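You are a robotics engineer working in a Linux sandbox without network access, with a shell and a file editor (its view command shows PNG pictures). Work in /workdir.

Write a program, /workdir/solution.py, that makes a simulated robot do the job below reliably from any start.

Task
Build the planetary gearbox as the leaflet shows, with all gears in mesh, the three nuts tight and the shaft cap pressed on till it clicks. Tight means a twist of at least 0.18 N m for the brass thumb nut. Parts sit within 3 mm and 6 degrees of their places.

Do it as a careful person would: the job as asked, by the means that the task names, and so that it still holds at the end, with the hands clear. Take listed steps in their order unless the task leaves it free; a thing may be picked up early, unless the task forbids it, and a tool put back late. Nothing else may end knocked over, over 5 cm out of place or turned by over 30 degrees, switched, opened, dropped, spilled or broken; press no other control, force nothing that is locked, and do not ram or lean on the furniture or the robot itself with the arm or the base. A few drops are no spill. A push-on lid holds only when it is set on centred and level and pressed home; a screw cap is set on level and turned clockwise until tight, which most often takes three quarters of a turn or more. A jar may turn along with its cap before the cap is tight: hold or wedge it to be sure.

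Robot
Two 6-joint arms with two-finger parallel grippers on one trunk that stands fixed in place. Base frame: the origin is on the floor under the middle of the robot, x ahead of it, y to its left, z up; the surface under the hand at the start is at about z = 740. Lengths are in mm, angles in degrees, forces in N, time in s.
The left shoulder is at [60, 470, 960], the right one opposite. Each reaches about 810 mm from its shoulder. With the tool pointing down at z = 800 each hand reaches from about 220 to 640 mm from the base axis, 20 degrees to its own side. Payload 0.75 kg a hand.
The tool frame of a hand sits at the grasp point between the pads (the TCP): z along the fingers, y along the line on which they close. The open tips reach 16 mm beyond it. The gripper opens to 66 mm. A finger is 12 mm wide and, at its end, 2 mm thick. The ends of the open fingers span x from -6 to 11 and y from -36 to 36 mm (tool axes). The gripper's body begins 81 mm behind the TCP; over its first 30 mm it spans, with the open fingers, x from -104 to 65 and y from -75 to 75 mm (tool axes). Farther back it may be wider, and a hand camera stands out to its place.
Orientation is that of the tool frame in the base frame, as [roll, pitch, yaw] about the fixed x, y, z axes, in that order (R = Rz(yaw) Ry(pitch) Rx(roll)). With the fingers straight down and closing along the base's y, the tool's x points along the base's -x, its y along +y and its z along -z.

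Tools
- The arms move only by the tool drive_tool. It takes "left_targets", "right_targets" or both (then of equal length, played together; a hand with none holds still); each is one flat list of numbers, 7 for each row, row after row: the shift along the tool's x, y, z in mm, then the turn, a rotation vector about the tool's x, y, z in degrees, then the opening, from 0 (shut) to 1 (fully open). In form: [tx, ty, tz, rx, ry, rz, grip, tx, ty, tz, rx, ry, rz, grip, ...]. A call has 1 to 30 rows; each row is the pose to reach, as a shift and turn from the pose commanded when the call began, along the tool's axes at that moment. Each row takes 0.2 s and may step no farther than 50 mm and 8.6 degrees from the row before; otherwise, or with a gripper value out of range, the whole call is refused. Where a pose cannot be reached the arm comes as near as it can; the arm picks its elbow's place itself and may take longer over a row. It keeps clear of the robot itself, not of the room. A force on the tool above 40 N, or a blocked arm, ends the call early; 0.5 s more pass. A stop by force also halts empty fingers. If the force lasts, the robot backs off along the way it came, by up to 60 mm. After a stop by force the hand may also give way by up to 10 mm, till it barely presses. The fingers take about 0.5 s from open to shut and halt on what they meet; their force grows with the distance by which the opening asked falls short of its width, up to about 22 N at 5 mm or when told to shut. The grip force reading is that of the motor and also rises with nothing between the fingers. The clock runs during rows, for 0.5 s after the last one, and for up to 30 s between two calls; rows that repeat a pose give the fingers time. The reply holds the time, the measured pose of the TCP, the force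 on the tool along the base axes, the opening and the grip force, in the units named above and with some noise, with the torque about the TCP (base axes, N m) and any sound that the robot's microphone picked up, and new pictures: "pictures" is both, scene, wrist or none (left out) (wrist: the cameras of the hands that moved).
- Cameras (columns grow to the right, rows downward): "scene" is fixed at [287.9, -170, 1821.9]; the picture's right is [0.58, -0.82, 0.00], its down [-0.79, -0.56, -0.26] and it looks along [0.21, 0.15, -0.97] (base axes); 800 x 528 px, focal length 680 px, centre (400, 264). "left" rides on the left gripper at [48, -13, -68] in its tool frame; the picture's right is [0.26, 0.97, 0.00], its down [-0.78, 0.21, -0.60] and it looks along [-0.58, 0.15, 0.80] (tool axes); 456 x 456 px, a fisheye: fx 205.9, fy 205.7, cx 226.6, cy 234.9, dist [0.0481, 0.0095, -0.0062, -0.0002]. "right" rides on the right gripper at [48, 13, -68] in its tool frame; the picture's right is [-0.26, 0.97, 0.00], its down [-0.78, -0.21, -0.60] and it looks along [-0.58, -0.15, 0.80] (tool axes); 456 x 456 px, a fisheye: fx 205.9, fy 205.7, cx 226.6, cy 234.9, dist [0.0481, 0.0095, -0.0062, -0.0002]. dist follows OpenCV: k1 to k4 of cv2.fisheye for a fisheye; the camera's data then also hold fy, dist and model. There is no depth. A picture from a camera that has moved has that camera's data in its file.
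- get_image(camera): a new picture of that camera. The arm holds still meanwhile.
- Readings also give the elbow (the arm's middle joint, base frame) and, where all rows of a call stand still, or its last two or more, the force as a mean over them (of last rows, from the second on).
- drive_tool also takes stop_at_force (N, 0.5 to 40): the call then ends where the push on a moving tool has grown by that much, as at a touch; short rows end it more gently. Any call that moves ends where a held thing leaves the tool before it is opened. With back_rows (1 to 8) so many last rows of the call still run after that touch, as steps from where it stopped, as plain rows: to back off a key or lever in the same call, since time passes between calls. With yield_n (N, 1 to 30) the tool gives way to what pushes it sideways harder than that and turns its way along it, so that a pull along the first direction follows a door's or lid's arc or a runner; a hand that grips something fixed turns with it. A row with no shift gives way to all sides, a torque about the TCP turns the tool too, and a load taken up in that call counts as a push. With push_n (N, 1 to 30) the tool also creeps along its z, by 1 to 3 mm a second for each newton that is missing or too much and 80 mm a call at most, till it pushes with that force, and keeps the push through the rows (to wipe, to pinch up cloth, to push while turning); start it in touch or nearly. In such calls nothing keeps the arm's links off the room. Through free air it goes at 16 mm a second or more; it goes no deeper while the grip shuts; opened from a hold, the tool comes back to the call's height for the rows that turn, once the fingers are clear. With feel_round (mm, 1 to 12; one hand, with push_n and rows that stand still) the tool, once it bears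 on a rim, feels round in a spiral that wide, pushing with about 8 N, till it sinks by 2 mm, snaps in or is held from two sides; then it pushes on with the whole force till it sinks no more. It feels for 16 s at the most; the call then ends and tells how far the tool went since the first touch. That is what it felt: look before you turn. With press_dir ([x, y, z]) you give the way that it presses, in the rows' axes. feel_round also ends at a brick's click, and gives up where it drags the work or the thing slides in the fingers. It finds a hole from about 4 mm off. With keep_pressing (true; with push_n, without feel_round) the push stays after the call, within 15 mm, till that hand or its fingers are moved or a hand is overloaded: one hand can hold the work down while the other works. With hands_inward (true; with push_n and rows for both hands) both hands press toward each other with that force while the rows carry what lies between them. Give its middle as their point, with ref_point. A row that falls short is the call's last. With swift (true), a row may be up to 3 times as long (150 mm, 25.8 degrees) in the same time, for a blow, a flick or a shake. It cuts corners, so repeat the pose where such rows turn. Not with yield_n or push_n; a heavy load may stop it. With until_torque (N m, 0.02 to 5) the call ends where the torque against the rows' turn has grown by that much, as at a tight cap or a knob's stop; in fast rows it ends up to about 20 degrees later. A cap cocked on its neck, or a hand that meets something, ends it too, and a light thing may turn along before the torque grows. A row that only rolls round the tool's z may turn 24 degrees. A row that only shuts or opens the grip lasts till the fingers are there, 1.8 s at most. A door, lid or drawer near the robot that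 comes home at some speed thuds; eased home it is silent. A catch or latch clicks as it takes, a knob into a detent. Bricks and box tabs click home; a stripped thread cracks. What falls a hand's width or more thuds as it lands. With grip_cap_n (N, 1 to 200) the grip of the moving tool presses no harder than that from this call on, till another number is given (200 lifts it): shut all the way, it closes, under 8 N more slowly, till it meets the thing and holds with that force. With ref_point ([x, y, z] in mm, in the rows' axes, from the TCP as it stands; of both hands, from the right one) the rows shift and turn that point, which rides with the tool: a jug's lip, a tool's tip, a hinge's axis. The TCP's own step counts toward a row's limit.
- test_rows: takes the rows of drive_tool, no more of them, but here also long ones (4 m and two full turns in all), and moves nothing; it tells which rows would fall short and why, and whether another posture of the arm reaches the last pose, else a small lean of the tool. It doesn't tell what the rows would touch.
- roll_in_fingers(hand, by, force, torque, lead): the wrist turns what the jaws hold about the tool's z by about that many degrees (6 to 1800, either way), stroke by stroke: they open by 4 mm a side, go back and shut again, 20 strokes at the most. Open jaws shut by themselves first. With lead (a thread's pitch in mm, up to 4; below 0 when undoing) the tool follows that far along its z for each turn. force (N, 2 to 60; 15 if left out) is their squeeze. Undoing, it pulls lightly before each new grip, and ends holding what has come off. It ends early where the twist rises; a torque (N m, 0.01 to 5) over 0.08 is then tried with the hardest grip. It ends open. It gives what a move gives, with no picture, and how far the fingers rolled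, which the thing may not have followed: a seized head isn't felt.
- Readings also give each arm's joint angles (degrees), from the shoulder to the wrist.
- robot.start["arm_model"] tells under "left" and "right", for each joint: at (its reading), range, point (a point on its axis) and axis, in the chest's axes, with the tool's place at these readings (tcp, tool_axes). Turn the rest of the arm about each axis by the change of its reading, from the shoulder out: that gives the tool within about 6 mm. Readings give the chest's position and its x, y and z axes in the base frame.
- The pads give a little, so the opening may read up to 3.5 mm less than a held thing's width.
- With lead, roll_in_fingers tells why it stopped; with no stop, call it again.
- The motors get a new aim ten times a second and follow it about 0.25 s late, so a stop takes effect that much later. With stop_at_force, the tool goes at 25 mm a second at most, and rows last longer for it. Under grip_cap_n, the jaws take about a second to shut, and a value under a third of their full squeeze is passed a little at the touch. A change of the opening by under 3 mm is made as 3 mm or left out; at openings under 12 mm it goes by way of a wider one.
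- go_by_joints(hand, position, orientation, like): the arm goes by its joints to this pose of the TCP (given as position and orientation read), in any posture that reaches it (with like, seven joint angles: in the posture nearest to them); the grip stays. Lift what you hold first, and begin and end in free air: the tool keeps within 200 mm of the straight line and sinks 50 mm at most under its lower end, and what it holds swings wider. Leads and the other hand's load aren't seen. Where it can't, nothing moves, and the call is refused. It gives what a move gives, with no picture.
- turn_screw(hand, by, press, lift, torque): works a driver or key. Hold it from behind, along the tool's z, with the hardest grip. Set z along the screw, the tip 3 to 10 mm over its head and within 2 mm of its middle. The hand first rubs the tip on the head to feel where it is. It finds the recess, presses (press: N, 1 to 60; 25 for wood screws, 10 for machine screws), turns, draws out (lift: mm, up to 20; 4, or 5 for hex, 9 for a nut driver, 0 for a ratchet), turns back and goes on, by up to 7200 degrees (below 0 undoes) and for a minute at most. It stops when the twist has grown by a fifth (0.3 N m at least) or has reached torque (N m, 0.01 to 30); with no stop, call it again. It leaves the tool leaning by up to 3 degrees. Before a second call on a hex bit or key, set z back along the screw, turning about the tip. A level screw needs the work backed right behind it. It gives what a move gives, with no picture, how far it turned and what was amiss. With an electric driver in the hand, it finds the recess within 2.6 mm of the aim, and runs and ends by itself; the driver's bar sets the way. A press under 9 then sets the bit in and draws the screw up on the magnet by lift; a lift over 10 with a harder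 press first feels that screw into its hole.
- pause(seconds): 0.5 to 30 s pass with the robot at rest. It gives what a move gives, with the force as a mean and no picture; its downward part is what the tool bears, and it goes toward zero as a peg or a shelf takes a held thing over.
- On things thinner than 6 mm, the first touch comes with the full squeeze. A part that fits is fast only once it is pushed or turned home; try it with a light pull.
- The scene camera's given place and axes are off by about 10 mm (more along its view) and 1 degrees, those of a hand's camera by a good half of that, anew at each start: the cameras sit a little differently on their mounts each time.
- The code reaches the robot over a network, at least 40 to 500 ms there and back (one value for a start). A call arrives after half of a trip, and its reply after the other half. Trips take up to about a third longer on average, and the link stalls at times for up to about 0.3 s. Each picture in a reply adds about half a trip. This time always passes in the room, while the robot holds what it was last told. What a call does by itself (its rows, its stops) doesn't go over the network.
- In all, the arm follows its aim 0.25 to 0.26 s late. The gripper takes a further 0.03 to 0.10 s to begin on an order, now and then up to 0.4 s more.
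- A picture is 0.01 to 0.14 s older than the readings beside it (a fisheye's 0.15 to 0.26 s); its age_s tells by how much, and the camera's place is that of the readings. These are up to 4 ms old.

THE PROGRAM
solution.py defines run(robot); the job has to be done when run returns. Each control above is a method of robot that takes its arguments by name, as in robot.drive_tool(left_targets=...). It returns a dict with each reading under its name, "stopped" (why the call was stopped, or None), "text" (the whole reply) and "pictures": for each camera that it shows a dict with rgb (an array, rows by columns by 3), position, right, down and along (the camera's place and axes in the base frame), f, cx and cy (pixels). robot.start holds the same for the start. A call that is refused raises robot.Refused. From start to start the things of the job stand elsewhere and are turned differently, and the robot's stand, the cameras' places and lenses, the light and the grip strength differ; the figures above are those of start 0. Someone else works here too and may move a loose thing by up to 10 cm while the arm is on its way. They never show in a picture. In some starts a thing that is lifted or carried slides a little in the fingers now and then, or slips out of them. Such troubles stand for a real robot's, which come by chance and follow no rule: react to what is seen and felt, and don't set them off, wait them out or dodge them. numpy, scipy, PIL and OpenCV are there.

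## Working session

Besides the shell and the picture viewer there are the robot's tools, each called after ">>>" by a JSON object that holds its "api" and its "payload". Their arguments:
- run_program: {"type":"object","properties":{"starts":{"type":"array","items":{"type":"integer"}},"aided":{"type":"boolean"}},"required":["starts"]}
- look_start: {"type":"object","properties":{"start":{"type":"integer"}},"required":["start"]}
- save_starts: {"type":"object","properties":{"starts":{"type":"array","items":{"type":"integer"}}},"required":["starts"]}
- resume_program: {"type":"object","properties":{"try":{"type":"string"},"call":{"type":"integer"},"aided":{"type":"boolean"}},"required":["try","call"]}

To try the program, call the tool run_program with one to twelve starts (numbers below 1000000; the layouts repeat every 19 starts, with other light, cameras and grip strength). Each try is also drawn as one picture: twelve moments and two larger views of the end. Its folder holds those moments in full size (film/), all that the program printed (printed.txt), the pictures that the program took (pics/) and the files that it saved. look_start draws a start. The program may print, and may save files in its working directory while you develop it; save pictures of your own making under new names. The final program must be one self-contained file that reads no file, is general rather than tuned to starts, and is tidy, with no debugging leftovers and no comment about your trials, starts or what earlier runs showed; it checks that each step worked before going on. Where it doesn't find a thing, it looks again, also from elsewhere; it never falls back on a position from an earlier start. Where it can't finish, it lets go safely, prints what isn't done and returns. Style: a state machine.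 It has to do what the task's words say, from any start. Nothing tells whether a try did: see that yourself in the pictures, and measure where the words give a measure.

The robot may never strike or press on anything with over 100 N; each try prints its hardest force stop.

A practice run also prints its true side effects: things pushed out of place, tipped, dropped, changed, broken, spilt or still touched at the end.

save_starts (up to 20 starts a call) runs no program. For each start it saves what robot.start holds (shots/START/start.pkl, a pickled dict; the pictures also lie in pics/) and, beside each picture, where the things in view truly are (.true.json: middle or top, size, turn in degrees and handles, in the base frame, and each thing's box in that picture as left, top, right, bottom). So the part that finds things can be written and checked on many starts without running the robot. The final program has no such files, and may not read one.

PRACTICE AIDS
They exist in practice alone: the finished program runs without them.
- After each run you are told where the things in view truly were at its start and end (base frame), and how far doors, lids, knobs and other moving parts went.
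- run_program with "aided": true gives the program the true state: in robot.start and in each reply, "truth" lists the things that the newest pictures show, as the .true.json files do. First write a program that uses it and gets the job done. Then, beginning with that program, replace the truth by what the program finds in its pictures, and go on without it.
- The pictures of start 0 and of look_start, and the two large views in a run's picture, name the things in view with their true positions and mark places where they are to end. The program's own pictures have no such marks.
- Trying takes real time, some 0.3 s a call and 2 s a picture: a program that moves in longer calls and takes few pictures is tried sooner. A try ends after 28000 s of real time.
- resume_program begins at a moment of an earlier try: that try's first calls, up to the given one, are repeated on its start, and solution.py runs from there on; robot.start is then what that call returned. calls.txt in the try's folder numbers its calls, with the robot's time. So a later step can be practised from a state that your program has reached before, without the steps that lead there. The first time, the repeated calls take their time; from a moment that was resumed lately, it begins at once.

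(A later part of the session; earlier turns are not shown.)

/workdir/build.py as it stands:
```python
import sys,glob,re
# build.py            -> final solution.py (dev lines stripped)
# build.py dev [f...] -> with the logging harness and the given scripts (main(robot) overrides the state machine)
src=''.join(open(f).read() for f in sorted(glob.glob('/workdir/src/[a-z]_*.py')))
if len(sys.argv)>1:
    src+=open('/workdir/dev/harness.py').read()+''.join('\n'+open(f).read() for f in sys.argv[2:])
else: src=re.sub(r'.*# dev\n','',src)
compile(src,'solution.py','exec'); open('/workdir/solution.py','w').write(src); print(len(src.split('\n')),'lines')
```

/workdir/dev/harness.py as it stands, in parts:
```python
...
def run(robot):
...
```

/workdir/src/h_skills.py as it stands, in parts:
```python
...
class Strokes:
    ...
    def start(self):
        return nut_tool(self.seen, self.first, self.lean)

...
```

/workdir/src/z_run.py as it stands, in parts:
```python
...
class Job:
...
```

```bash
cd /workdir; cat src/g_work.py; cat src/c_parts.py
```

```text
# --------------------------------------------------------------------------------------
# Calibration: each arm learns its true geometry from its own fingers and from the base
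# --------------------------------------------------------------------------------------
CALIBRATION_VIEWS = ((40, 130, 20, 40), (150, 110, 15, 50), (30, 110, 55, 45), (110, 190, 60, 20), (60, 95, 15, 30), (0, 80, 25, 42))


def calibrate(hand, attempt):
    """Tie the hand to the frame of the base as it stands; raise Trouble if that fails."""
    hand.shoulder, hand.offsets, hand.mount, hand.sightings = hand.given_shoulder, np.zeros(6), hand.given_mount, []
    shots = []
    for gap in (66, 33, 10):
        hand.opening = gap
        spot = np.array([470, hand.sign * (60 + 2.5 * gap), 0]) + 70 * min(attempt, 1) * toward(140.0 * attempt)
        shots.append(hand.move(hand.view_pose(spot, 960), pace=45, look=True))
    hand.fingers = fit_mount(shots, hand.given_mount)
    hand.mount, hand.opening = hand.fingers.frame, FULL_GAP
    found = [(fit, shot) for shot in shots for fit in [find_base(hand.locate(shot), DISC_LEVEL)] if fit]
    note(hand.side, 'mount', twist_between(hand.given_mount, hand.mount), hand.fingers.share, [(f.count, round(f.share, 2)) for f, _ in found])  # dev
    if not found or hand.fingers.share < 0.4:
        raise Trouble(f"the {hand.side} camera does not see the base and its own fingers")
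    fit, shot = max(found, key=lambda pair: pair[0].count)
    to_work = inverse(pose(np.r_[fit.frame[:2, 3], DISC_LEVEL], about_z(yaw_of(fit.frame))))
    hand.shoulder, fit.frame = to_work @ hand.shoulder, to_work @ fit.frame
    miss = hand.learn(hand.locate(shot), fit)
    for back, height, swing, lean in CALIBRATION_VIEWS:
        place = -back * toward(hand.bearing_to(ORIGIN) - hand.sign * swing)
        shot = hand.move(hand.view_pose(place, height, swing, lean), pace=45, look=True)
        fit = fit_shape([shot], BASE_SHAPE, np.eye(4), (3, 3, 3, 15, 15, 15), (14, 10, 7, 4, 2.5, 1.5, 1.5))
        if fit.share < 0.6:
            shot = hand.shot()
            fit = find_base(shot, 0.0)
        if fit:
            miss = hand.learn(shot, fit)
            note('   ', twist_between(np.eye(4), fit.frame), fit.share, fit.count, miss)  # dev
        if miss > 6:
            break
    note('offsets', hand.offsets, 'shoulder', twist_between(np.eye(4), hand.shoulder))  # dev
    if miss > 6 or len(hand.sightings) < 6:
        raise Trouble(f"the {hand.side} camera's views of the base do not agree")


# --------------------------------------------------------------------------------------
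# What is known of the worktop: the base, the parts and the free places
# --------------------------------------------------------------------------------------
SURVEY_SPOTS = ((-40, 60), (-170, 60), (-170, 230), (-150, 400), (-30, 420), (-40, 240), (80, 400), (80, 230), (70, 70))


class Work:
    def __init__(self):
        self.base, self.parts = np.eye(4), []
        self.middle = self.bare = None
        self.pegs = self.edges = self.decoys = NO_DRUMS
        self.spares = {}

    @property
    def grid(self):
        return level_grid(self.middle, 540, SEARCH_STEP)

    def drums(self, but=None):
        return np.vstack([placed_bulk(BASE_SHAPE, self.base)] + [part.drums for part in self.parts if part is not but])

    def solids(self, but=None):
        return placed_solids(BASE_SHAPE, self.base) + [solid for part in self.parts if part is not but
                                                       for solid in placed_solids(part.kind.shape, part.frame)]

    def seated(self, kind):
        return [part for part in self.parts if part.kind is kind and part.seat]

    def loose(self, kind):
        return [part for part in self.parts if part.kind is kind and not part.seat]

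    def take_stock(self, shots):
        """Find all parts that are not yet seated, the pegs beside them and the bare patches."""
        self.parts, self.middle = [part for part in self.parts if part.seat], np.r_[self.base[:2, 3], BOARD]
        for kind in LOOKS:
            missing = sum(seat.kind is kind for seat in SEATS) - len(self.seated(kind))
            if missing:
                known = np.vstack([self.drums(), self.decoys])
                found = sight(kind, shots, self.middle, 540, known, known)
                self.parts += [Part(kind, frame) for _, frame in found[:missing]]
                self.spares[kind] = found[missing:]
                note(kind.name, *['%.2f@%d,%d' % (score, *frame[:2, 3]) for score, frame in found[:missing + 1]])  # dev
        rough, self.edges = mosaic(shots, self.grid, roughness, 1.0), board_edges(shots, self.grid)
        self.bare = rough < max(0.66, 1.6 * np.median(rough[rough < 0.9]))
        room = room_on(self.grid, self.drums())
        pegs = self.grid[::2, ::2][((ndimage.distance_transform_edt(~self.bare) * SEARCH_STEP > 6.5) & (room > 7) & (room < 45))[::2, ::2]]
        self.pegs = np.c_[pegs[:, :2], np.tile((2.0, 2.0), (len(pegs), 1))]

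    def look_for(self, part, shots, reach):
        """(score, rough frame) of what looks like a part round its last place and, once it has been carried, on the base."""
        kind, known, middle = part.kind, np.vstack([self.drums(part), self.decoys]), self.base[:3, 3]
        found = sight(kind, shots, np.r_[part.middle[:2], BOARD], reach, known, known)
        if part.carried and length((part.middle - middle)[:2]) < reach:
            alike = [other.drums for other in self.parts if other is not part and other.kind in (kind, LOOKS_LIKE.get(kind))]
            for floor in {0.0, *(other.seat.top for other in self.seated(PLANET) + self.seated(COVER))}:
                found += [(score, frame) for score, frame in sight(kind, shots, middle + floor * UP, 90, known, np.vstack([self.decoys, *alike]))
                          if length((frame[:3, 3] - middle)[:2]) < DISC_RADIUS + 6]
        return sorted(found, key=lambda pair: -pair[0])

    def rests(self, part, hands):
        """Poses in which the part can be laid down on a bare patch, those that suit both arms first."""
        grid = self.grid
        room = np.float32(np.minimum(ndimage.distance_transform_edt(self.bare) * SEARCH_STEP + 3, room_on(grid, np.vstack([self.drums(part), self.edges]))))
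        spots, spot_room = grid[::5, ::5].reshape(-1, 3), room[::5, ::5].ravel()
        spots[(abs(spots - self.edges[:, :3].mean(0)) > np.ptp(self.edges[:, :3], axis=0) / 2 + 15)[:, :2].any(1), 2] = TABLE
        reach = np.max([np.linalg.norm(spots - hand.shoulder[:3, 3], axis=1) for hand in hands], 0)
        merit = np.minimum(spot_room, 45) - np.maximum(reach, 640) / 3 - np.linalg.norm(spots - self.base[:3, 3], axis=1) / 8
        merit[(spot_room < min(part.kind.radius, 20) + 8) | (reach > 900)] = -np.inf
        for _ in range(18):
            if np.isfinite(merit.max()):
                spot = spots[merit.argmax()]
                merit[np.linalg.norm(spots - spot, axis=1) < 45] = -np.inf
                for frames in resting_poses(part, spot):
                    drums = Part(part.kind, frames[0]).drums
                    if (sample(room, (drums[:, :2] - grid[0, 0, :2]) / SEARCH_STEP) > drums[:, 3] + 6).all():
                        yield frames

    def seat_frames(self, seat):
        """Where a part meets its seat as things stand now, and where it comes to rest; both at the height of rest."""
        rest = self.base @ pose(seat.place + seat.top * UP)
        pins = [part for part in self.parts if part.seat and part.kind in (DOWEL, SUN) and length(part.seat.place - seat.place) < 1]
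        if seat.kind is PLANET:
            sun = self.seated(SUN)[0]
            rest = pose(rest[:3, 3], about_z(2 * heading(pins[0].place - sun.place) - yaw_of(sun.frame) + 190))
        elif seat.kind is RING:
            sides = np.array([heading(planet.place - rest[:3, 3]) for planet in self.seated(PLANET)])
            phases = sides + (wrap(np.array([yaw_of(planet.frame) for planet in self.seated(PLANET)]) - sides, 20) + 10) / 3
            rest = pose(rest[:3, 3], about_z(np.angle(np.exp(54j * np.radians(phases)).sum(), deg=True) / 54))
        elif seat.kind is COVER:
            rest = spun(rest, 60)
        elif seat.kind is CRANK:
            rest = pose(rest[:3, 3], pins[0].frame[:3, :3])
        on_pin = pins and seat.kind not in (RING, COVER)
        return pose(np.r_[pins[0].place[:2], rest[2, 3]], rest[:3, :3]) if on_pin else rest, rest

    def sits_right(self, seat, frame):
        """Whether a part in this pose is seated; a nut has yet to be run down, and the cap to be pressed on.

        The lean of a small part is hard to see, and counts little where its middle is right down on the seat.
        """
        kind, off = seat.kind, apply(inverse(self.seat_frames(seat)[1]), frame[:3, 3])
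        low, high = (-7.5, 5.0) if kind is NUT else (-2.6, 4.0) if kind is CAP else (-2.6, 2.6)
        lean = 7 if kind is CRANK else 5 if kind.radius > 15 else 9 if length(off) > 1.8 else 20
        return length(off[:2]) < 3.3 and low < off[2] < high and lean_of(frame) < lean and (kind is not CRANK or self.off_arm(frame) < 40)

    def turn_sun(self, teeth):
        """Turn the sun's frame on by whole teeth. Its x is taken to point at a flat of the hexagon."""
        sun = self.seated(SUN)[0]
        sun.frame = spun(sun.frame, teeth * SUN.period)

    def goals(self, seat):
        """All poses in which a part may be let go at its seat."""
        frames = turned_goals(raised(self.seat_frames(seat)[1], seat.free + 2 * (seat.kind in (BEARING, PLANET))), seat.period)
        return frames[[self.off_arm(frame) < 33 for frame in frames]] if seat.kind is CRANK else frames

    def off_arm(self, frame):
        """The angle from a frame's x to the nearest arm of the cover. The crank droops unless it lies over one."""
        return abs(wrap(yaw_of(frame) - yaw_of(self.base) - 60, 120))

    def move_base(self, frame):
        for part in self.parts:
            if part.seat:
                part.frame = frame @ inverse(self.base) @ part.frame
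        self.base = frame

    def fit_base(self, shot, but=None, reaches=(10, 7, 4, 2.5, 1.5, 1.5)):
        covers = [cover for cover in self.seated(COVER) if cover is not but]
        shape = base_shape(True, range(len(self.seated(DOWEL)), 3), not self.seated(SUN), not self.seated(RING), not covers)
        for cover in covers:
            shape.join(COVER.shape, inverse(self.base) @ cover.frame)
        level = pose(np.r_[self.base[:2, 3], 0], about_z(yaw_of(self.base)))
        fit = fit_shape([shot], shape, self.base, (0.2, 0.2, 1, 3, 3, 0.4), reaches, self.solids(), expected=level)
        shot.marks[:] = [m for m in shot.marks if len(m[0].points) != len(shape.points)] + [(shape, fit.frame, self.solids())]  # dev
        return fit

    def anchor(self, shot, but=None, **options):
        """Refit the base, with all that sits on it, to a picture; return whether it was seen."""
        fit = self.fit_base(shot, but, **options)
        note('  base', twist_between(np.eye(4), fit.frame), fit.share, fit.count)  # dev
        if fit.share > 0.53 and fit.count > 40:
            self.move_base(fit.frame)
        return fit.share > 0.53 and fit.count > 40

    def align(self, shots, but):
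        """Anchor the base to each picture in turn, and make their cameras agree on it; return whether it was seen."""
        seen = []
        for shot in shots:
            before = self.base
            if self.anchor(shot, but):
                for earlier in seen:
                    earlier.locate(self.base @ inverse(before) @ earlier.camera, earlier.mount)
                seen.append(shot)
        return bool(seen)

    def find_again(self, shot):
        """Like anchor, for a base that may have been shifted and turned."""
        before, fits = self.base, []
        for place in (before[:3, 3], find_disc(shot, 0.0)):
            for angle in np.arange(-42, 43, 6.0) if place is not None else ():
                self.move_base(pose(np.r_[place[:2], 0], about_z(yaw_of(before) + angle)))
                fits.append(self.fit_base(shot))
        self.move_base(best_of(fits).frame)
        if self.anchor(shot):
            return True
        self.move_base(before)
        return False

    def follow(self, shots):
        """Refit the seated dowels and gears, which lean and turn a little in their seats."""
        for part in self.parts:
            if part.seat and part.kind in ((SUN,) if self.seated(COVER) else (DOWEL, SUN, PLANET)):
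                others = self.solids(part)
                fit = best_of(fit_shape(shots, part.kind.shape, frame, (0.01, 0.01, 4, 1.5, 1.5, 0.01), others=others)
                              for frame in tooth_phases(part.kind, part.frame))
                note('  seated', part.kind.name, twist_between(part.frame, fit.frame)[2:5], fit.share, fit.count)  # dev
                if fit.share > 0.4 and fit.count > 15:
                    slip = yaw_of(part.frame) - yaw_of(fit.frame)
                    part.frame = spun(fit.frame, slip - wrap(slip, part.kind.period or 1))
                shots[-1].marks.append((part.kind.shape, part.frame, others))  # dev


# --------------------------------------------------------------------------------------
# The kit. The base's frame lies in the middle of the top of its disc, x toward a socket.
# --------------------------------------------------------------------------------------
ORIGIN = np.zeros(3)
DISC_LEVEL = 756.5
BOARD, TABLE = -8.5, -16.5
DISC_RADIUS = 87.1
SOCKET_TOP, POST_TOP, STUD_TOP, LEDGE_TOP, POCKET_TOP = 12.9, 33.2, 53.1, 11.0, 9.3
SOCKETS = 36.0 * toward(np.array([0.0, 120.0, 240.0]))
POSTS = 75.1 * toward(np.array([60.0, 180.0, 300.0]))


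def base_shape(outline=True, sockets=(0, 1, 2), pocket=True, ledges=True, posts=True):
    shape = Shape().bulge(ORIGIN, DISC_RADIUS).bulge(SOCKETS + 15 * UP, 8).bulge(POCKET_TOP * UP, 15)
    shape.bulge(POSTS + POST_TOP * UP, 8).bulge(POSTS + STUD_TOP * UP, 3).bulge(0.83 * POSTS + 15 * UP, 10)
    if outline:
        shape.rim(np.zeros(3), DISC_RADIUS, -1, drop=-BOARD)
    for index, socket in enumerate(SOCKETS + SOCKET_TOP * UP):
        shape.solid(socket, 7.5, SOCKET_TOP)
        if index in sockets:
            shape.rim(socket, 4.1, -1).rim(socket, 7.8, 1, spacing=2.5)
    if pocket:
        shape.rim(POCKET_TOP * UP, 14.6, 1, spacing=3).rim(POCKET_TOP * UP, 11.8, -1, spacing=3)
    for post in POSTS:
        shape.solid(post + POST_TOP * UP, 7.8, POST_TOP).solid(post + STUD_TOP * UP, 3.0, STUD_TOP)
        if posts:
            shape.wall(post + POST_TOP * UP, 7.8, POST_TOP - LEDGE_TOP, -1)
            shape.rim(post + POST_TOP * UP, 7.8, 0, spacing=2).rim(post + STUD_TOP * UP, 2.3, 1, "white")
        if ledges:
            out, aside = unit(post), np.cross(UP, unit(post))
            front = 55.5 * out + LEDGE_TOP * UP
            shape.line(front - 6 * aside, front + 6 * aside, -out, 1)
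    return shape


def find_disc(shot, level):
    """The middle of the dark disc as a picture of a roughly known camera shows it, or None."""
    grid = level_grid(shot.on_level(shot.lens.centre, level), 400, 4.0)
    pixels = shot.pixels(grid)
    valid = np.float32((sample(shot.free, pixels) > 3) & (np.linalg.norm(grid - shot.eye, axis=-1) < 600))
    shade = np.log(sample(cv2.GaussianBlur(shot.plane("light"), (0, 0), 1.0), pixels) + 15) * valid
    offsets = level_grid(np.zeros(3), 128, 4.0)
    apart = np.linalg.norm(offsets, axis=-1)
    sector = (np.arctan2(offsets[..., 1], offsets[..., 0]) % (2 * np.pi) * 8 / (2 * np.pi)).astype(int)

    def mean(area):
        kernel = np.float32(area) / area.sum()
        seen = cv2.filter2D(valid, -1, kernel, borderType=cv2.BORDER_CONSTANT)
        total = cv2.filter2D(shade, -1, kernel, borderType=cv2.BORDER_CONSTANT)
        return np.where(seen > 0.4, total / np.maximum(seen, 0.1), np.nan)
    best = 0.25, None, None
    for scale in (0.88, 1.0, 1.14):
        radius = scale * DISC_RADIUS
        steps = np.array([mean((sector == k) & (apart > radius + 3) & (apart < radius + 22))
                          - mean((sector == k) & (apart < radius - 3) & (apart > radius - 30)) for k in range(8)])
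        score = np.sort(np.where(np.isnan(steps), 0.1, steps), axis=0)[:5].mean(0)
        if score.max() > best[0]:
            best = score.max(), grid[np.unravel_index(score.argmax(), score.shape)], scale
    return None if best[1] is None else shot.eye + (best[1] - shot.eye) / best[2]


def find_base(shot, level):
    """The base's pose in a picture of a roughly known camera, or None."""
    middle = find_disc(shot, level)
    if middle is None:
        return None
    outline, details, angles, fits = base_shape(True, (), False, False, False), base_shape(False), np.arange(-60, 60, 3.0), []
    for tilt in (ORIGIN, *4.5 * toward(np.arange(0.0, 360.0, 60.0))):
        disc = fit_shape([shot], outline, pose(middle, turn(tilt)), (0.3, 0.3, 0.01, 30, 30, 30), (10, 8, 5, 3, 2)).frame
        best = angles[np.argmax([edge_strength(shot, details, spun(disc, angle)) for angle in angles])]
        fits.append(fit_shape([shot], BASE_SHAPE, spun(disc, best), (4, 4, 4, 30, 30, 30), (4, 3, 2.5, 2, 1.5, 1.5)))
        if fits[-1].share > 0.72:
            break
    fit = best_of(fits)
    return fit if fit.share > 0.45 and fit.count > 100 else None


def add_teeth(shape, count, flank, hue, inward=False):
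    """The flanks (radius, half thickness) of the teeth on a top face; one tooth points along x."""
    flank = np.array(flank, float)
    for angle in np.arange(count) * 360.0 / count:
        out, aside = toward(angle), toward(angle + 90)
        for side in (-1, 1):
            corners = flank[:, :1] * out + side * flank[:, 1:] * aside
            shape.add((corners[1:] + corners[:-1]) / 2, unit(np.diff(corners, axis=0)), side * aside, 1, hue)
        if not inward:
            gap = toward(angle + 180 / count)
            shape.add(np.array([GEAR_ROOT * gap]), np.cross(UP, gap), gap, 1, hue)
    return shape


GEAR_ROOT = 15.6
GEAR_FLANK = ((16.4, 1.65), (17.6, 1.5), (18.6, 1.15), (19.6, 0.65))
RING_FLANK = ((52.6, 0.7), (54.0, 1.25), (55.4, 1.9))
CRANK_ARM = 40.0


def dowel_shape():
    return Shape().rim(ORIGIN, 3.1, 1, "steel", spacing=0.6).solid(ORIGIN, 4.0, 30).bulge(ORIGIN, 4.0)


def bearing_shape():
    seal = -0.9 * UP
    shape = Shape().rim(seal, 9.5, 1, "blue").rim(seal, 6.0, -1, "blue")
    return shape.rim(seal, 9.5, -1).rim(seal, 6.0, 1).solid(seal, 11.0, 6).bulge(ORIGIN, 11.0)


def planet_shape():
    shape = add_teeth(Shape(), 18, GEAR_FLANK, "teal").rim(ORIGIN, 4.2, -1, "teal")
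    return shape.solid(ORIGIN, 17.0, 14).bulge(ORIGIN, 20.0)


def sun_shape():
    shape = add_teeth(Shape(), 18, GEAR_FLANK, "yellow").solid(ORIGIN, 17.0, 14).solid(31 * UP, 7.0, 31)
    shape.rim(39 * UP, 3.1, 1, "steel", spacing=0.8).solid(39 * UP, 4.0, 8)
    return shape.bulge(ORIGIN, 20.0).bulge(31 * UP, 7.0).bulge(39 * UP, 4.0)


def ring_shape():
    shape = add_teeth(Shape(), 54, RING_FLANK, "red", True).rim(ORIGIN, 64.0, 1, "red", drop=14)
    for middle in 58.2 * toward(np.arange(0.0, 360.0, 7.5)):
        shape.solid(middle, 5.6, 14).bulge(middle, 6.0)
    return shape


def cover_shape():
    shape = Shape().rim(ORIGIN, 7.6, -1, "white")
    for angle in (0.0, 120.0, 240.0):
        out, aside = toward(angle), toward(angle + 90)
        shape.rim(ORIGIN, 17.0, 1, "white", arc=(angle + 34, angle + 86))
        shape.rim(75 * out, 11.0, 1, "white", arc=(angle - 125, angle + 125)).rim(75 * out, 4.3, -1, "white")
        for along, radius in ((0, 17.0), (22, 8.0), (31, 8.0), (40, 8.0), (49, 8.0), (58, 8.0), (75, 11.0)):
            shape.solid(along * out, radius, 10).bulge(along * out, radius)
        for side in (-1, 1):
            shape.line(18 * out + side * 8 * aside, 63 * out + side * 8 * aside, side * aside, 1, "white", spacing=2.5)
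    return shape


def nut_shape():
    shape = Shape().rim(ORIGIN, 13.0, 0, "yellow", drop=8.7).rim(ORIGIN, 3.35, -1, spacing=0.8)
    return shape.solid(ORIGIN, 13.0, 9).bulge(ORIGIN, 13.0)


def crank_shape():
    shape = Shape().rim(ORIGIN, 13.15, 1, "green", drop=6, arc=(35, 325))
    for angle in np.arange(0.0, 360.0, 60.0):
        out, aside = toward(angle), toward(angle + 90)
        shape.line(6.1 * out - 2.4 * aside, 6.1 * out + 2.4 * aside, out, -1, "green", spacing=1.1)
    for side in (-1, 1):
        shape.line((15, 6.9 * side, 0), (31, 6.9 * side, 0), (0, side, 0), 1, "green", drop=6)
    for along, radius in ((0, 13.0), (18, 7.0), (28, 7.0)):
        shape.solid((along, 0, 0), radius, 8).bulge((along, 0, 0), radius)
    handle = np.array([CRANK_ARM, 0.0, 24.0])
    return shape.rim(handle, 7.5, -1, drop=22.6).wall(handle, 7.5, 20, -1).solid(handle, 7.5, 24).bulge(handle, 7.5)


def cap_shape():
    shape = Shape().rim(ORIGIN, 9.2, 1, "red", drop=14, spacing=1.0).wall(ORIGIN, 9.2, 14, 1, "red")
    return shape.rim(-15 * UP, 4.2, -1, spacing=0.8).solid(ORIGIN, 9.2, 15).bulge(ORIGIN, 9.5)


CORNER = np.array([-2.0, 0.0, 16.0])
LEANS = (22, 28, 33, 37, 41, 44, 47, 50)
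ALL_ROUND = np.arange(0.0, 360.0, 5.0)


class Hold:
    """The tool's pose in the frame of a part, with the corner of the fingers a little beyond a point of it.

    wobble is what it costs to seat the part in a hold that lets it pivot.
    """

    def __init__(self, point, azimuth, lean, width, cost=0.0, beyond=1.0, wobble=0.0):
        self.point, self.azimuth, self.lean, self.width = np.array(point, float), azimuth, lean, width
        self.cost, self.wobble = cost, wobble
        axes = tool_axes(azimuth, lean)
        self.tool = pose(self.point + beyond * toward(azimuth) - axes @ CORNER, axes)


def holds(point, width, azimuths=ALL_ROUND, leans=LEANS, cost=lambda azimuth: 0.0, **options):
    return [Hold(point, azimuth, lean, width, cost(azimuth), **options) for azimuth in azimuths for lean in leans]


class Kind:
    """A sort of part: how far it reaches below its frame, and after what turn it looks the same (0: any)."""

    def __init__(self, name, shape, depth, period, ways):
        self.name, self.shape, self.depth, self.period, self.holds = name, shape, depth, period, ways
        self.tools = np.array([hold.tool for hold in ways])
        bulk = np.array(shape.bulk)
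        self.radius = float((np.hypot(bulk[:, 0], bulk[:, 1]) + bulk[:, 3]).max())
        self.outline = np.vstack([(x, y, level) + radius * toward(ALL_ROUND[::9])
                                  for x, y, top, radius in bulk for level in (top, -depth)])


BASE_SHAPE = base_shape()
DOWEL = Kind("dowel", dowel_shape(), 30, 0, holds(-14 * UP, 8))
BEARING = Kind("bearing", bearing_shape(), 7, 0, holds(-2.7 * UP, 22))
SUN = Kind("sun gear", sun_shape(), 22, 20, holds(5 * UP, 14))
PLANET = Kind("planet gear", planet_shape(), 14, 20, holds(-9 * UP, 39.5, cost=lambda azimuth: abs(wrap(azimuth, 20)) / 8))
RING = Kind("ring gear", ring_shape(), 14, 360 / 54, [hold for angle in np.arange(0.5, 54) * 360 / 54
                                                      for hold in holds(58.2 * toward(angle) - 7 * UP, 12, (angle - 90, angle + 90))])
COVER = Kind("cover", cover_shape(), 10, 120, [hold for angle in (0.0, 120.0, 240.0)
                                               for hold in holds(32 * toward(angle) - 6 * UP, 16, (angle, angle + 180))])
NUT = Kind("nut", nut_shape(), 14, 0, holds(-6.5 * UP, 26))
CRANK = Kind("crank", crank_shape(), 8.5, 360, holds(-5.5 * UP, 26, ALL_ROUND[abs(wrap(ALL_ROUND, 180)) < 42])
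             + holds((CRANK_ARM, 0, 12), 14, cost=lambda azimuth: 1.5, wobble=28.0))
CAP = Kind("cap", cap_shape(), 15, 0, holds(-6 * UP, 19) + holds(-11 * UP, 19, leans=(75, 90, 105), beyond=4.0))


class Seat:
    """A place for a part: the height of its frame there, and the rises above that at which it
    meets the rim, has gone in far enough to find its own way, and is let go."""

    def __init__(self, kind, place, top, rim, entered, free, roll=2.5):
        self.kind, self.place, self.top, self.rim, self.entered, self.free, self.roll = kind, place, top, rim, entered, free, roll
        self.period = 60 if kind is CRANK else kind.period


SEATS = ([Seat(DOWEL, socket, 31.8, 12.0, 7.0, 2.0) for socket in SOCKETS]
         + [Seat(BEARING, ORIGIN, 12.0, 4.3, 3.2, 1.8)] + [Seat(BEARING, socket, 20.8, 18.3, 9.0, 3.0) for socket in SOCKETS]
         + [Seat(SUN, ORIGIN, 27.2, 6.0, 3.3, 1.5)] + [Seat(PLANET, socket, 27.0, 14.0, 6.8, 2.5) for socket in SOCKETS]
         + [Seat(RING, ORIGIN, 26.0, 15.0, 6.0, 2.5, 0.6), Seat(COVER, ORIGIN, 43.2, 20.0, 4.5, 1.5, 0.6)]
         + [Seat(NUT, post, 63.3, 3.9, 1.25, 0.2) for post in POSTS]
         + [Seat(CRANK, ORIGIN, 55.0, 19.5, 5.0, 1.5), Seat(CAP, ORIGIN, 73.0, 8.0, 3.5, 0.3)])


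class Part:
    def __init__(self, kind, frame):
        self.kind, self.frame, self.seat = kind, frame, None
        self.failed_grips, self.carried = [], False

    @property
    def place(self):
        return self.frame[:3, 3]

    @property
    def middle(self):
        return apply(self.frame, -self.kind.depth / 2 * UP)

    @property
    def drums(self):
        if lean_of(self.frame) < 55:
            return placed_bulk(self.kind.shape, self.frame)
        along = apply(self.frame, np.linspace(-0.25, -0.75, 4)[:, None] * self.kind.depth * UP)
        return np.c_[along + self.kind.radius * UP, np.full(4, self.kind.radius)]


def placed_bulk(shape, frame):
    """The drums (x, y, top, radius) that a placed shape fills."""
    bulk = np.array(shape.bulk)
    middles = apply(frame, bulk[:, :3])
    return np.c_[middles[:, :2], middles[:, 2] + bulk[:, 3] * np.sin(np.radians(lean_of(frame))), bulk[:, 3]]


def placed_solids(shape, frame):
    """The drums (x, y, low, high, radius) with which a placed shape hides what lies behind it."""
    return [(*apply(frame, (x, y, high))[:2], frame[2, 3] + low, frame[2, 3] + high, radius)
            for x, y, low, high, radius in shape.solids]
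```

```bash
cd /workdir; cat > dev/x58.py <<'EOF'
MAX_SETBACKS = 6
def main(robot):
    which = 13 + int(abs(robot.start['left_position'][0]) * 10) % 3
    real = Job.tighten
    def tighten(self):
        return real(self) if self.step == which else self.advance
    Job.tighten = tighten
    job = Job(robot)
    return job.run(job.calibrate)
EOF
python3 build.py dev dev/x58.py; python3 -c "import solution"; cat dev/harness.py
```

```text
2481 lines


# ---------------- development harness ----------------
import gzip, pickle, os, time, traceback
np.set_printoptions(precision=2, suppress=True, linewidth=200)
LOG = []
NOTES = []


def note(*a):
    NOTES.append('%4d ' % Spy.calls + ' '.join(str(np.round(x, 2)) if isinstance(x, (float, np.ndarray, np.floating)) else str(x) for x in a))


class Spy:
    calls = 0
    truth = None

    def __init__(self, robot):
        self.robot = robot
        self.start = robot.start
        self.Refused = robot.Refused
        Spy.truth = robot.start.get('truth')

    def __getattr__(self, name):
        if name.startswith('__'):
        def call(**k):
            r = getattr(self.robot, name)(**k)
            Spy.calls += 1
            if r.get('truth'):
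                Spy.truth = r['truth']
            LOG.append(dict(kind='call', n=Spy.calls, name=name, k=k, r={a: b for a, b in r.items() if a != 'pictures'}))
            return r
        return call


_shot = Hand.shot


def settle_entry(e):
    e['marks'] = [apply(m[1], edges_in_view(e['shot'], *m)[:, :3]).astype(np.float32) if isinstance(m, tuple) else m for m in e['marks']]
    del e['shot']


def _logged(self, reply=None):
    s = _shot(self, reply)
    s.n = Spy.calls
    LOG.append(dict(kind='shot', n=Spy.calls, side=self.side, jpg=cv2.imencode('.jpg', s.rgb.astype(np.uint8), [cv2.IMWRITE_JPEG_QUALITY, 97, cv2.IMWRITE_JPEG_SAMPLING_FACTOR, cv2.IMWRITE_JPEG_SAMPLING_FACTOR_444])[1], joints=s.joints, gap=s.gap,
                    camera=s.camera, mount=s.mount, truth=Spy.truth, marks=[], shot=s))
    s.marks = LOG[-1]['marks']
    for e in [e for e in LOG if 'shot' in e][:-24]:
        settle_entry(e)
    return s


Hand.shot = _logged


def checkpoint(name, state):
    hands = [h for h in (state.values() if isinstance(state, dict) else vars(state).values()) if isinstance(h, Hand)]
    for h in (state.get('hands', []) if isinstance(state, dict) else getattr(state, 'hands', [])):
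        hands.append(h)

    class P(pickle.Pickler):
        def persistent_id(self, o):
            if isinstance(o, Spy):
                return 'robot'
            if isinstance(o, Lens):
                return 'lens'
            if isinstance(o, Seat):
                return 'seat %d' % SEATS.index(o)
            if isinstance(o, Kind):
                return 'class ' + [k for k, v in globals().items() if v is o][0]
            if isinstance(o, type) and o.__name__ in globals() and globals()[o.__name__] is o and o.__module__ == __name__:
                return 'class ' + o.__name__
    with gzip.open(f'cp_{name}.pkl', 'wb', 1) as f:
        P(f).dump((Spy.calls, state))


def restore(path, robot):
    lens = Lens(pickle.load(open('/workdir/shots/0/start.pkl', 'rb'))['pictures']['left'])

    class U(pickle.Unpickler):
        def persistent_load(self, i):
            return robot if i == 'robot' else lens if i == 'lens' else SEATS[int(i[5:])] if i.startswith('seat') else globals()[i[6:]]
    Spy.calls, state = U((gzip.open if open(path, 'rb').read(2) == b'\x1f\x8b' else open)(path, 'rb')).load()
    return state


def truths(name):
    th = Spy.truth['things'] if isinstance(Spy.truth, dict) else Spy.truth
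    return [t for t in th if name in t['name']]


STOP_AT = 99
MAX_SETBACKS = 99
_print = print


def print(*a):
    note('PRINT', *a)


class Enough(Exception):
    pass


def dev_hook(job, state):
    name = state.__name__
    if name in ('choose', 'tighten', 'press_cap', 'search', 'finish', 'survey', 'hover', 'check', 'locate'):
        checkpoint(f'{Spy.calls}_{name}', job)
        flush()
    if name == 'choose' and job.step >= STOP_AT or job.setbacks > MAX_SETBACKS:
        checkpoint(f'{Spy.calls}_end_{name}', job)
        raise Enough()


def flush():
    open('notes.txt', 'w').write('\n'.join(NOTES) + '\n')


def main(robot):
    job = Job(robot)
    job.run(job.calibrate)


def run(robot):
    t0 = time.time()
    try:
        main(Spy(robot))
    except Enough:
        pass
    except Exception:
        NOTES.append(traceback.format_exc())
        _print(traceback.format_exc()[-600:])
    for e in LOG:
        if 'shot' in e:
            settle_entry(e)
    pickle.dump(LOG, open('log.pkl', 'wb'))
    open('notes.txt', 'w').write('\n'.join(NOTES) + '\n')
    _print([l for l in NOTES if '==' in l][-1:], sum('!!' in l for l in NOTES), 'setbacks', 'calls', Spy.calls, 'real', round(time.time() - t0), 'cpu', round(time.process_time()))
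```

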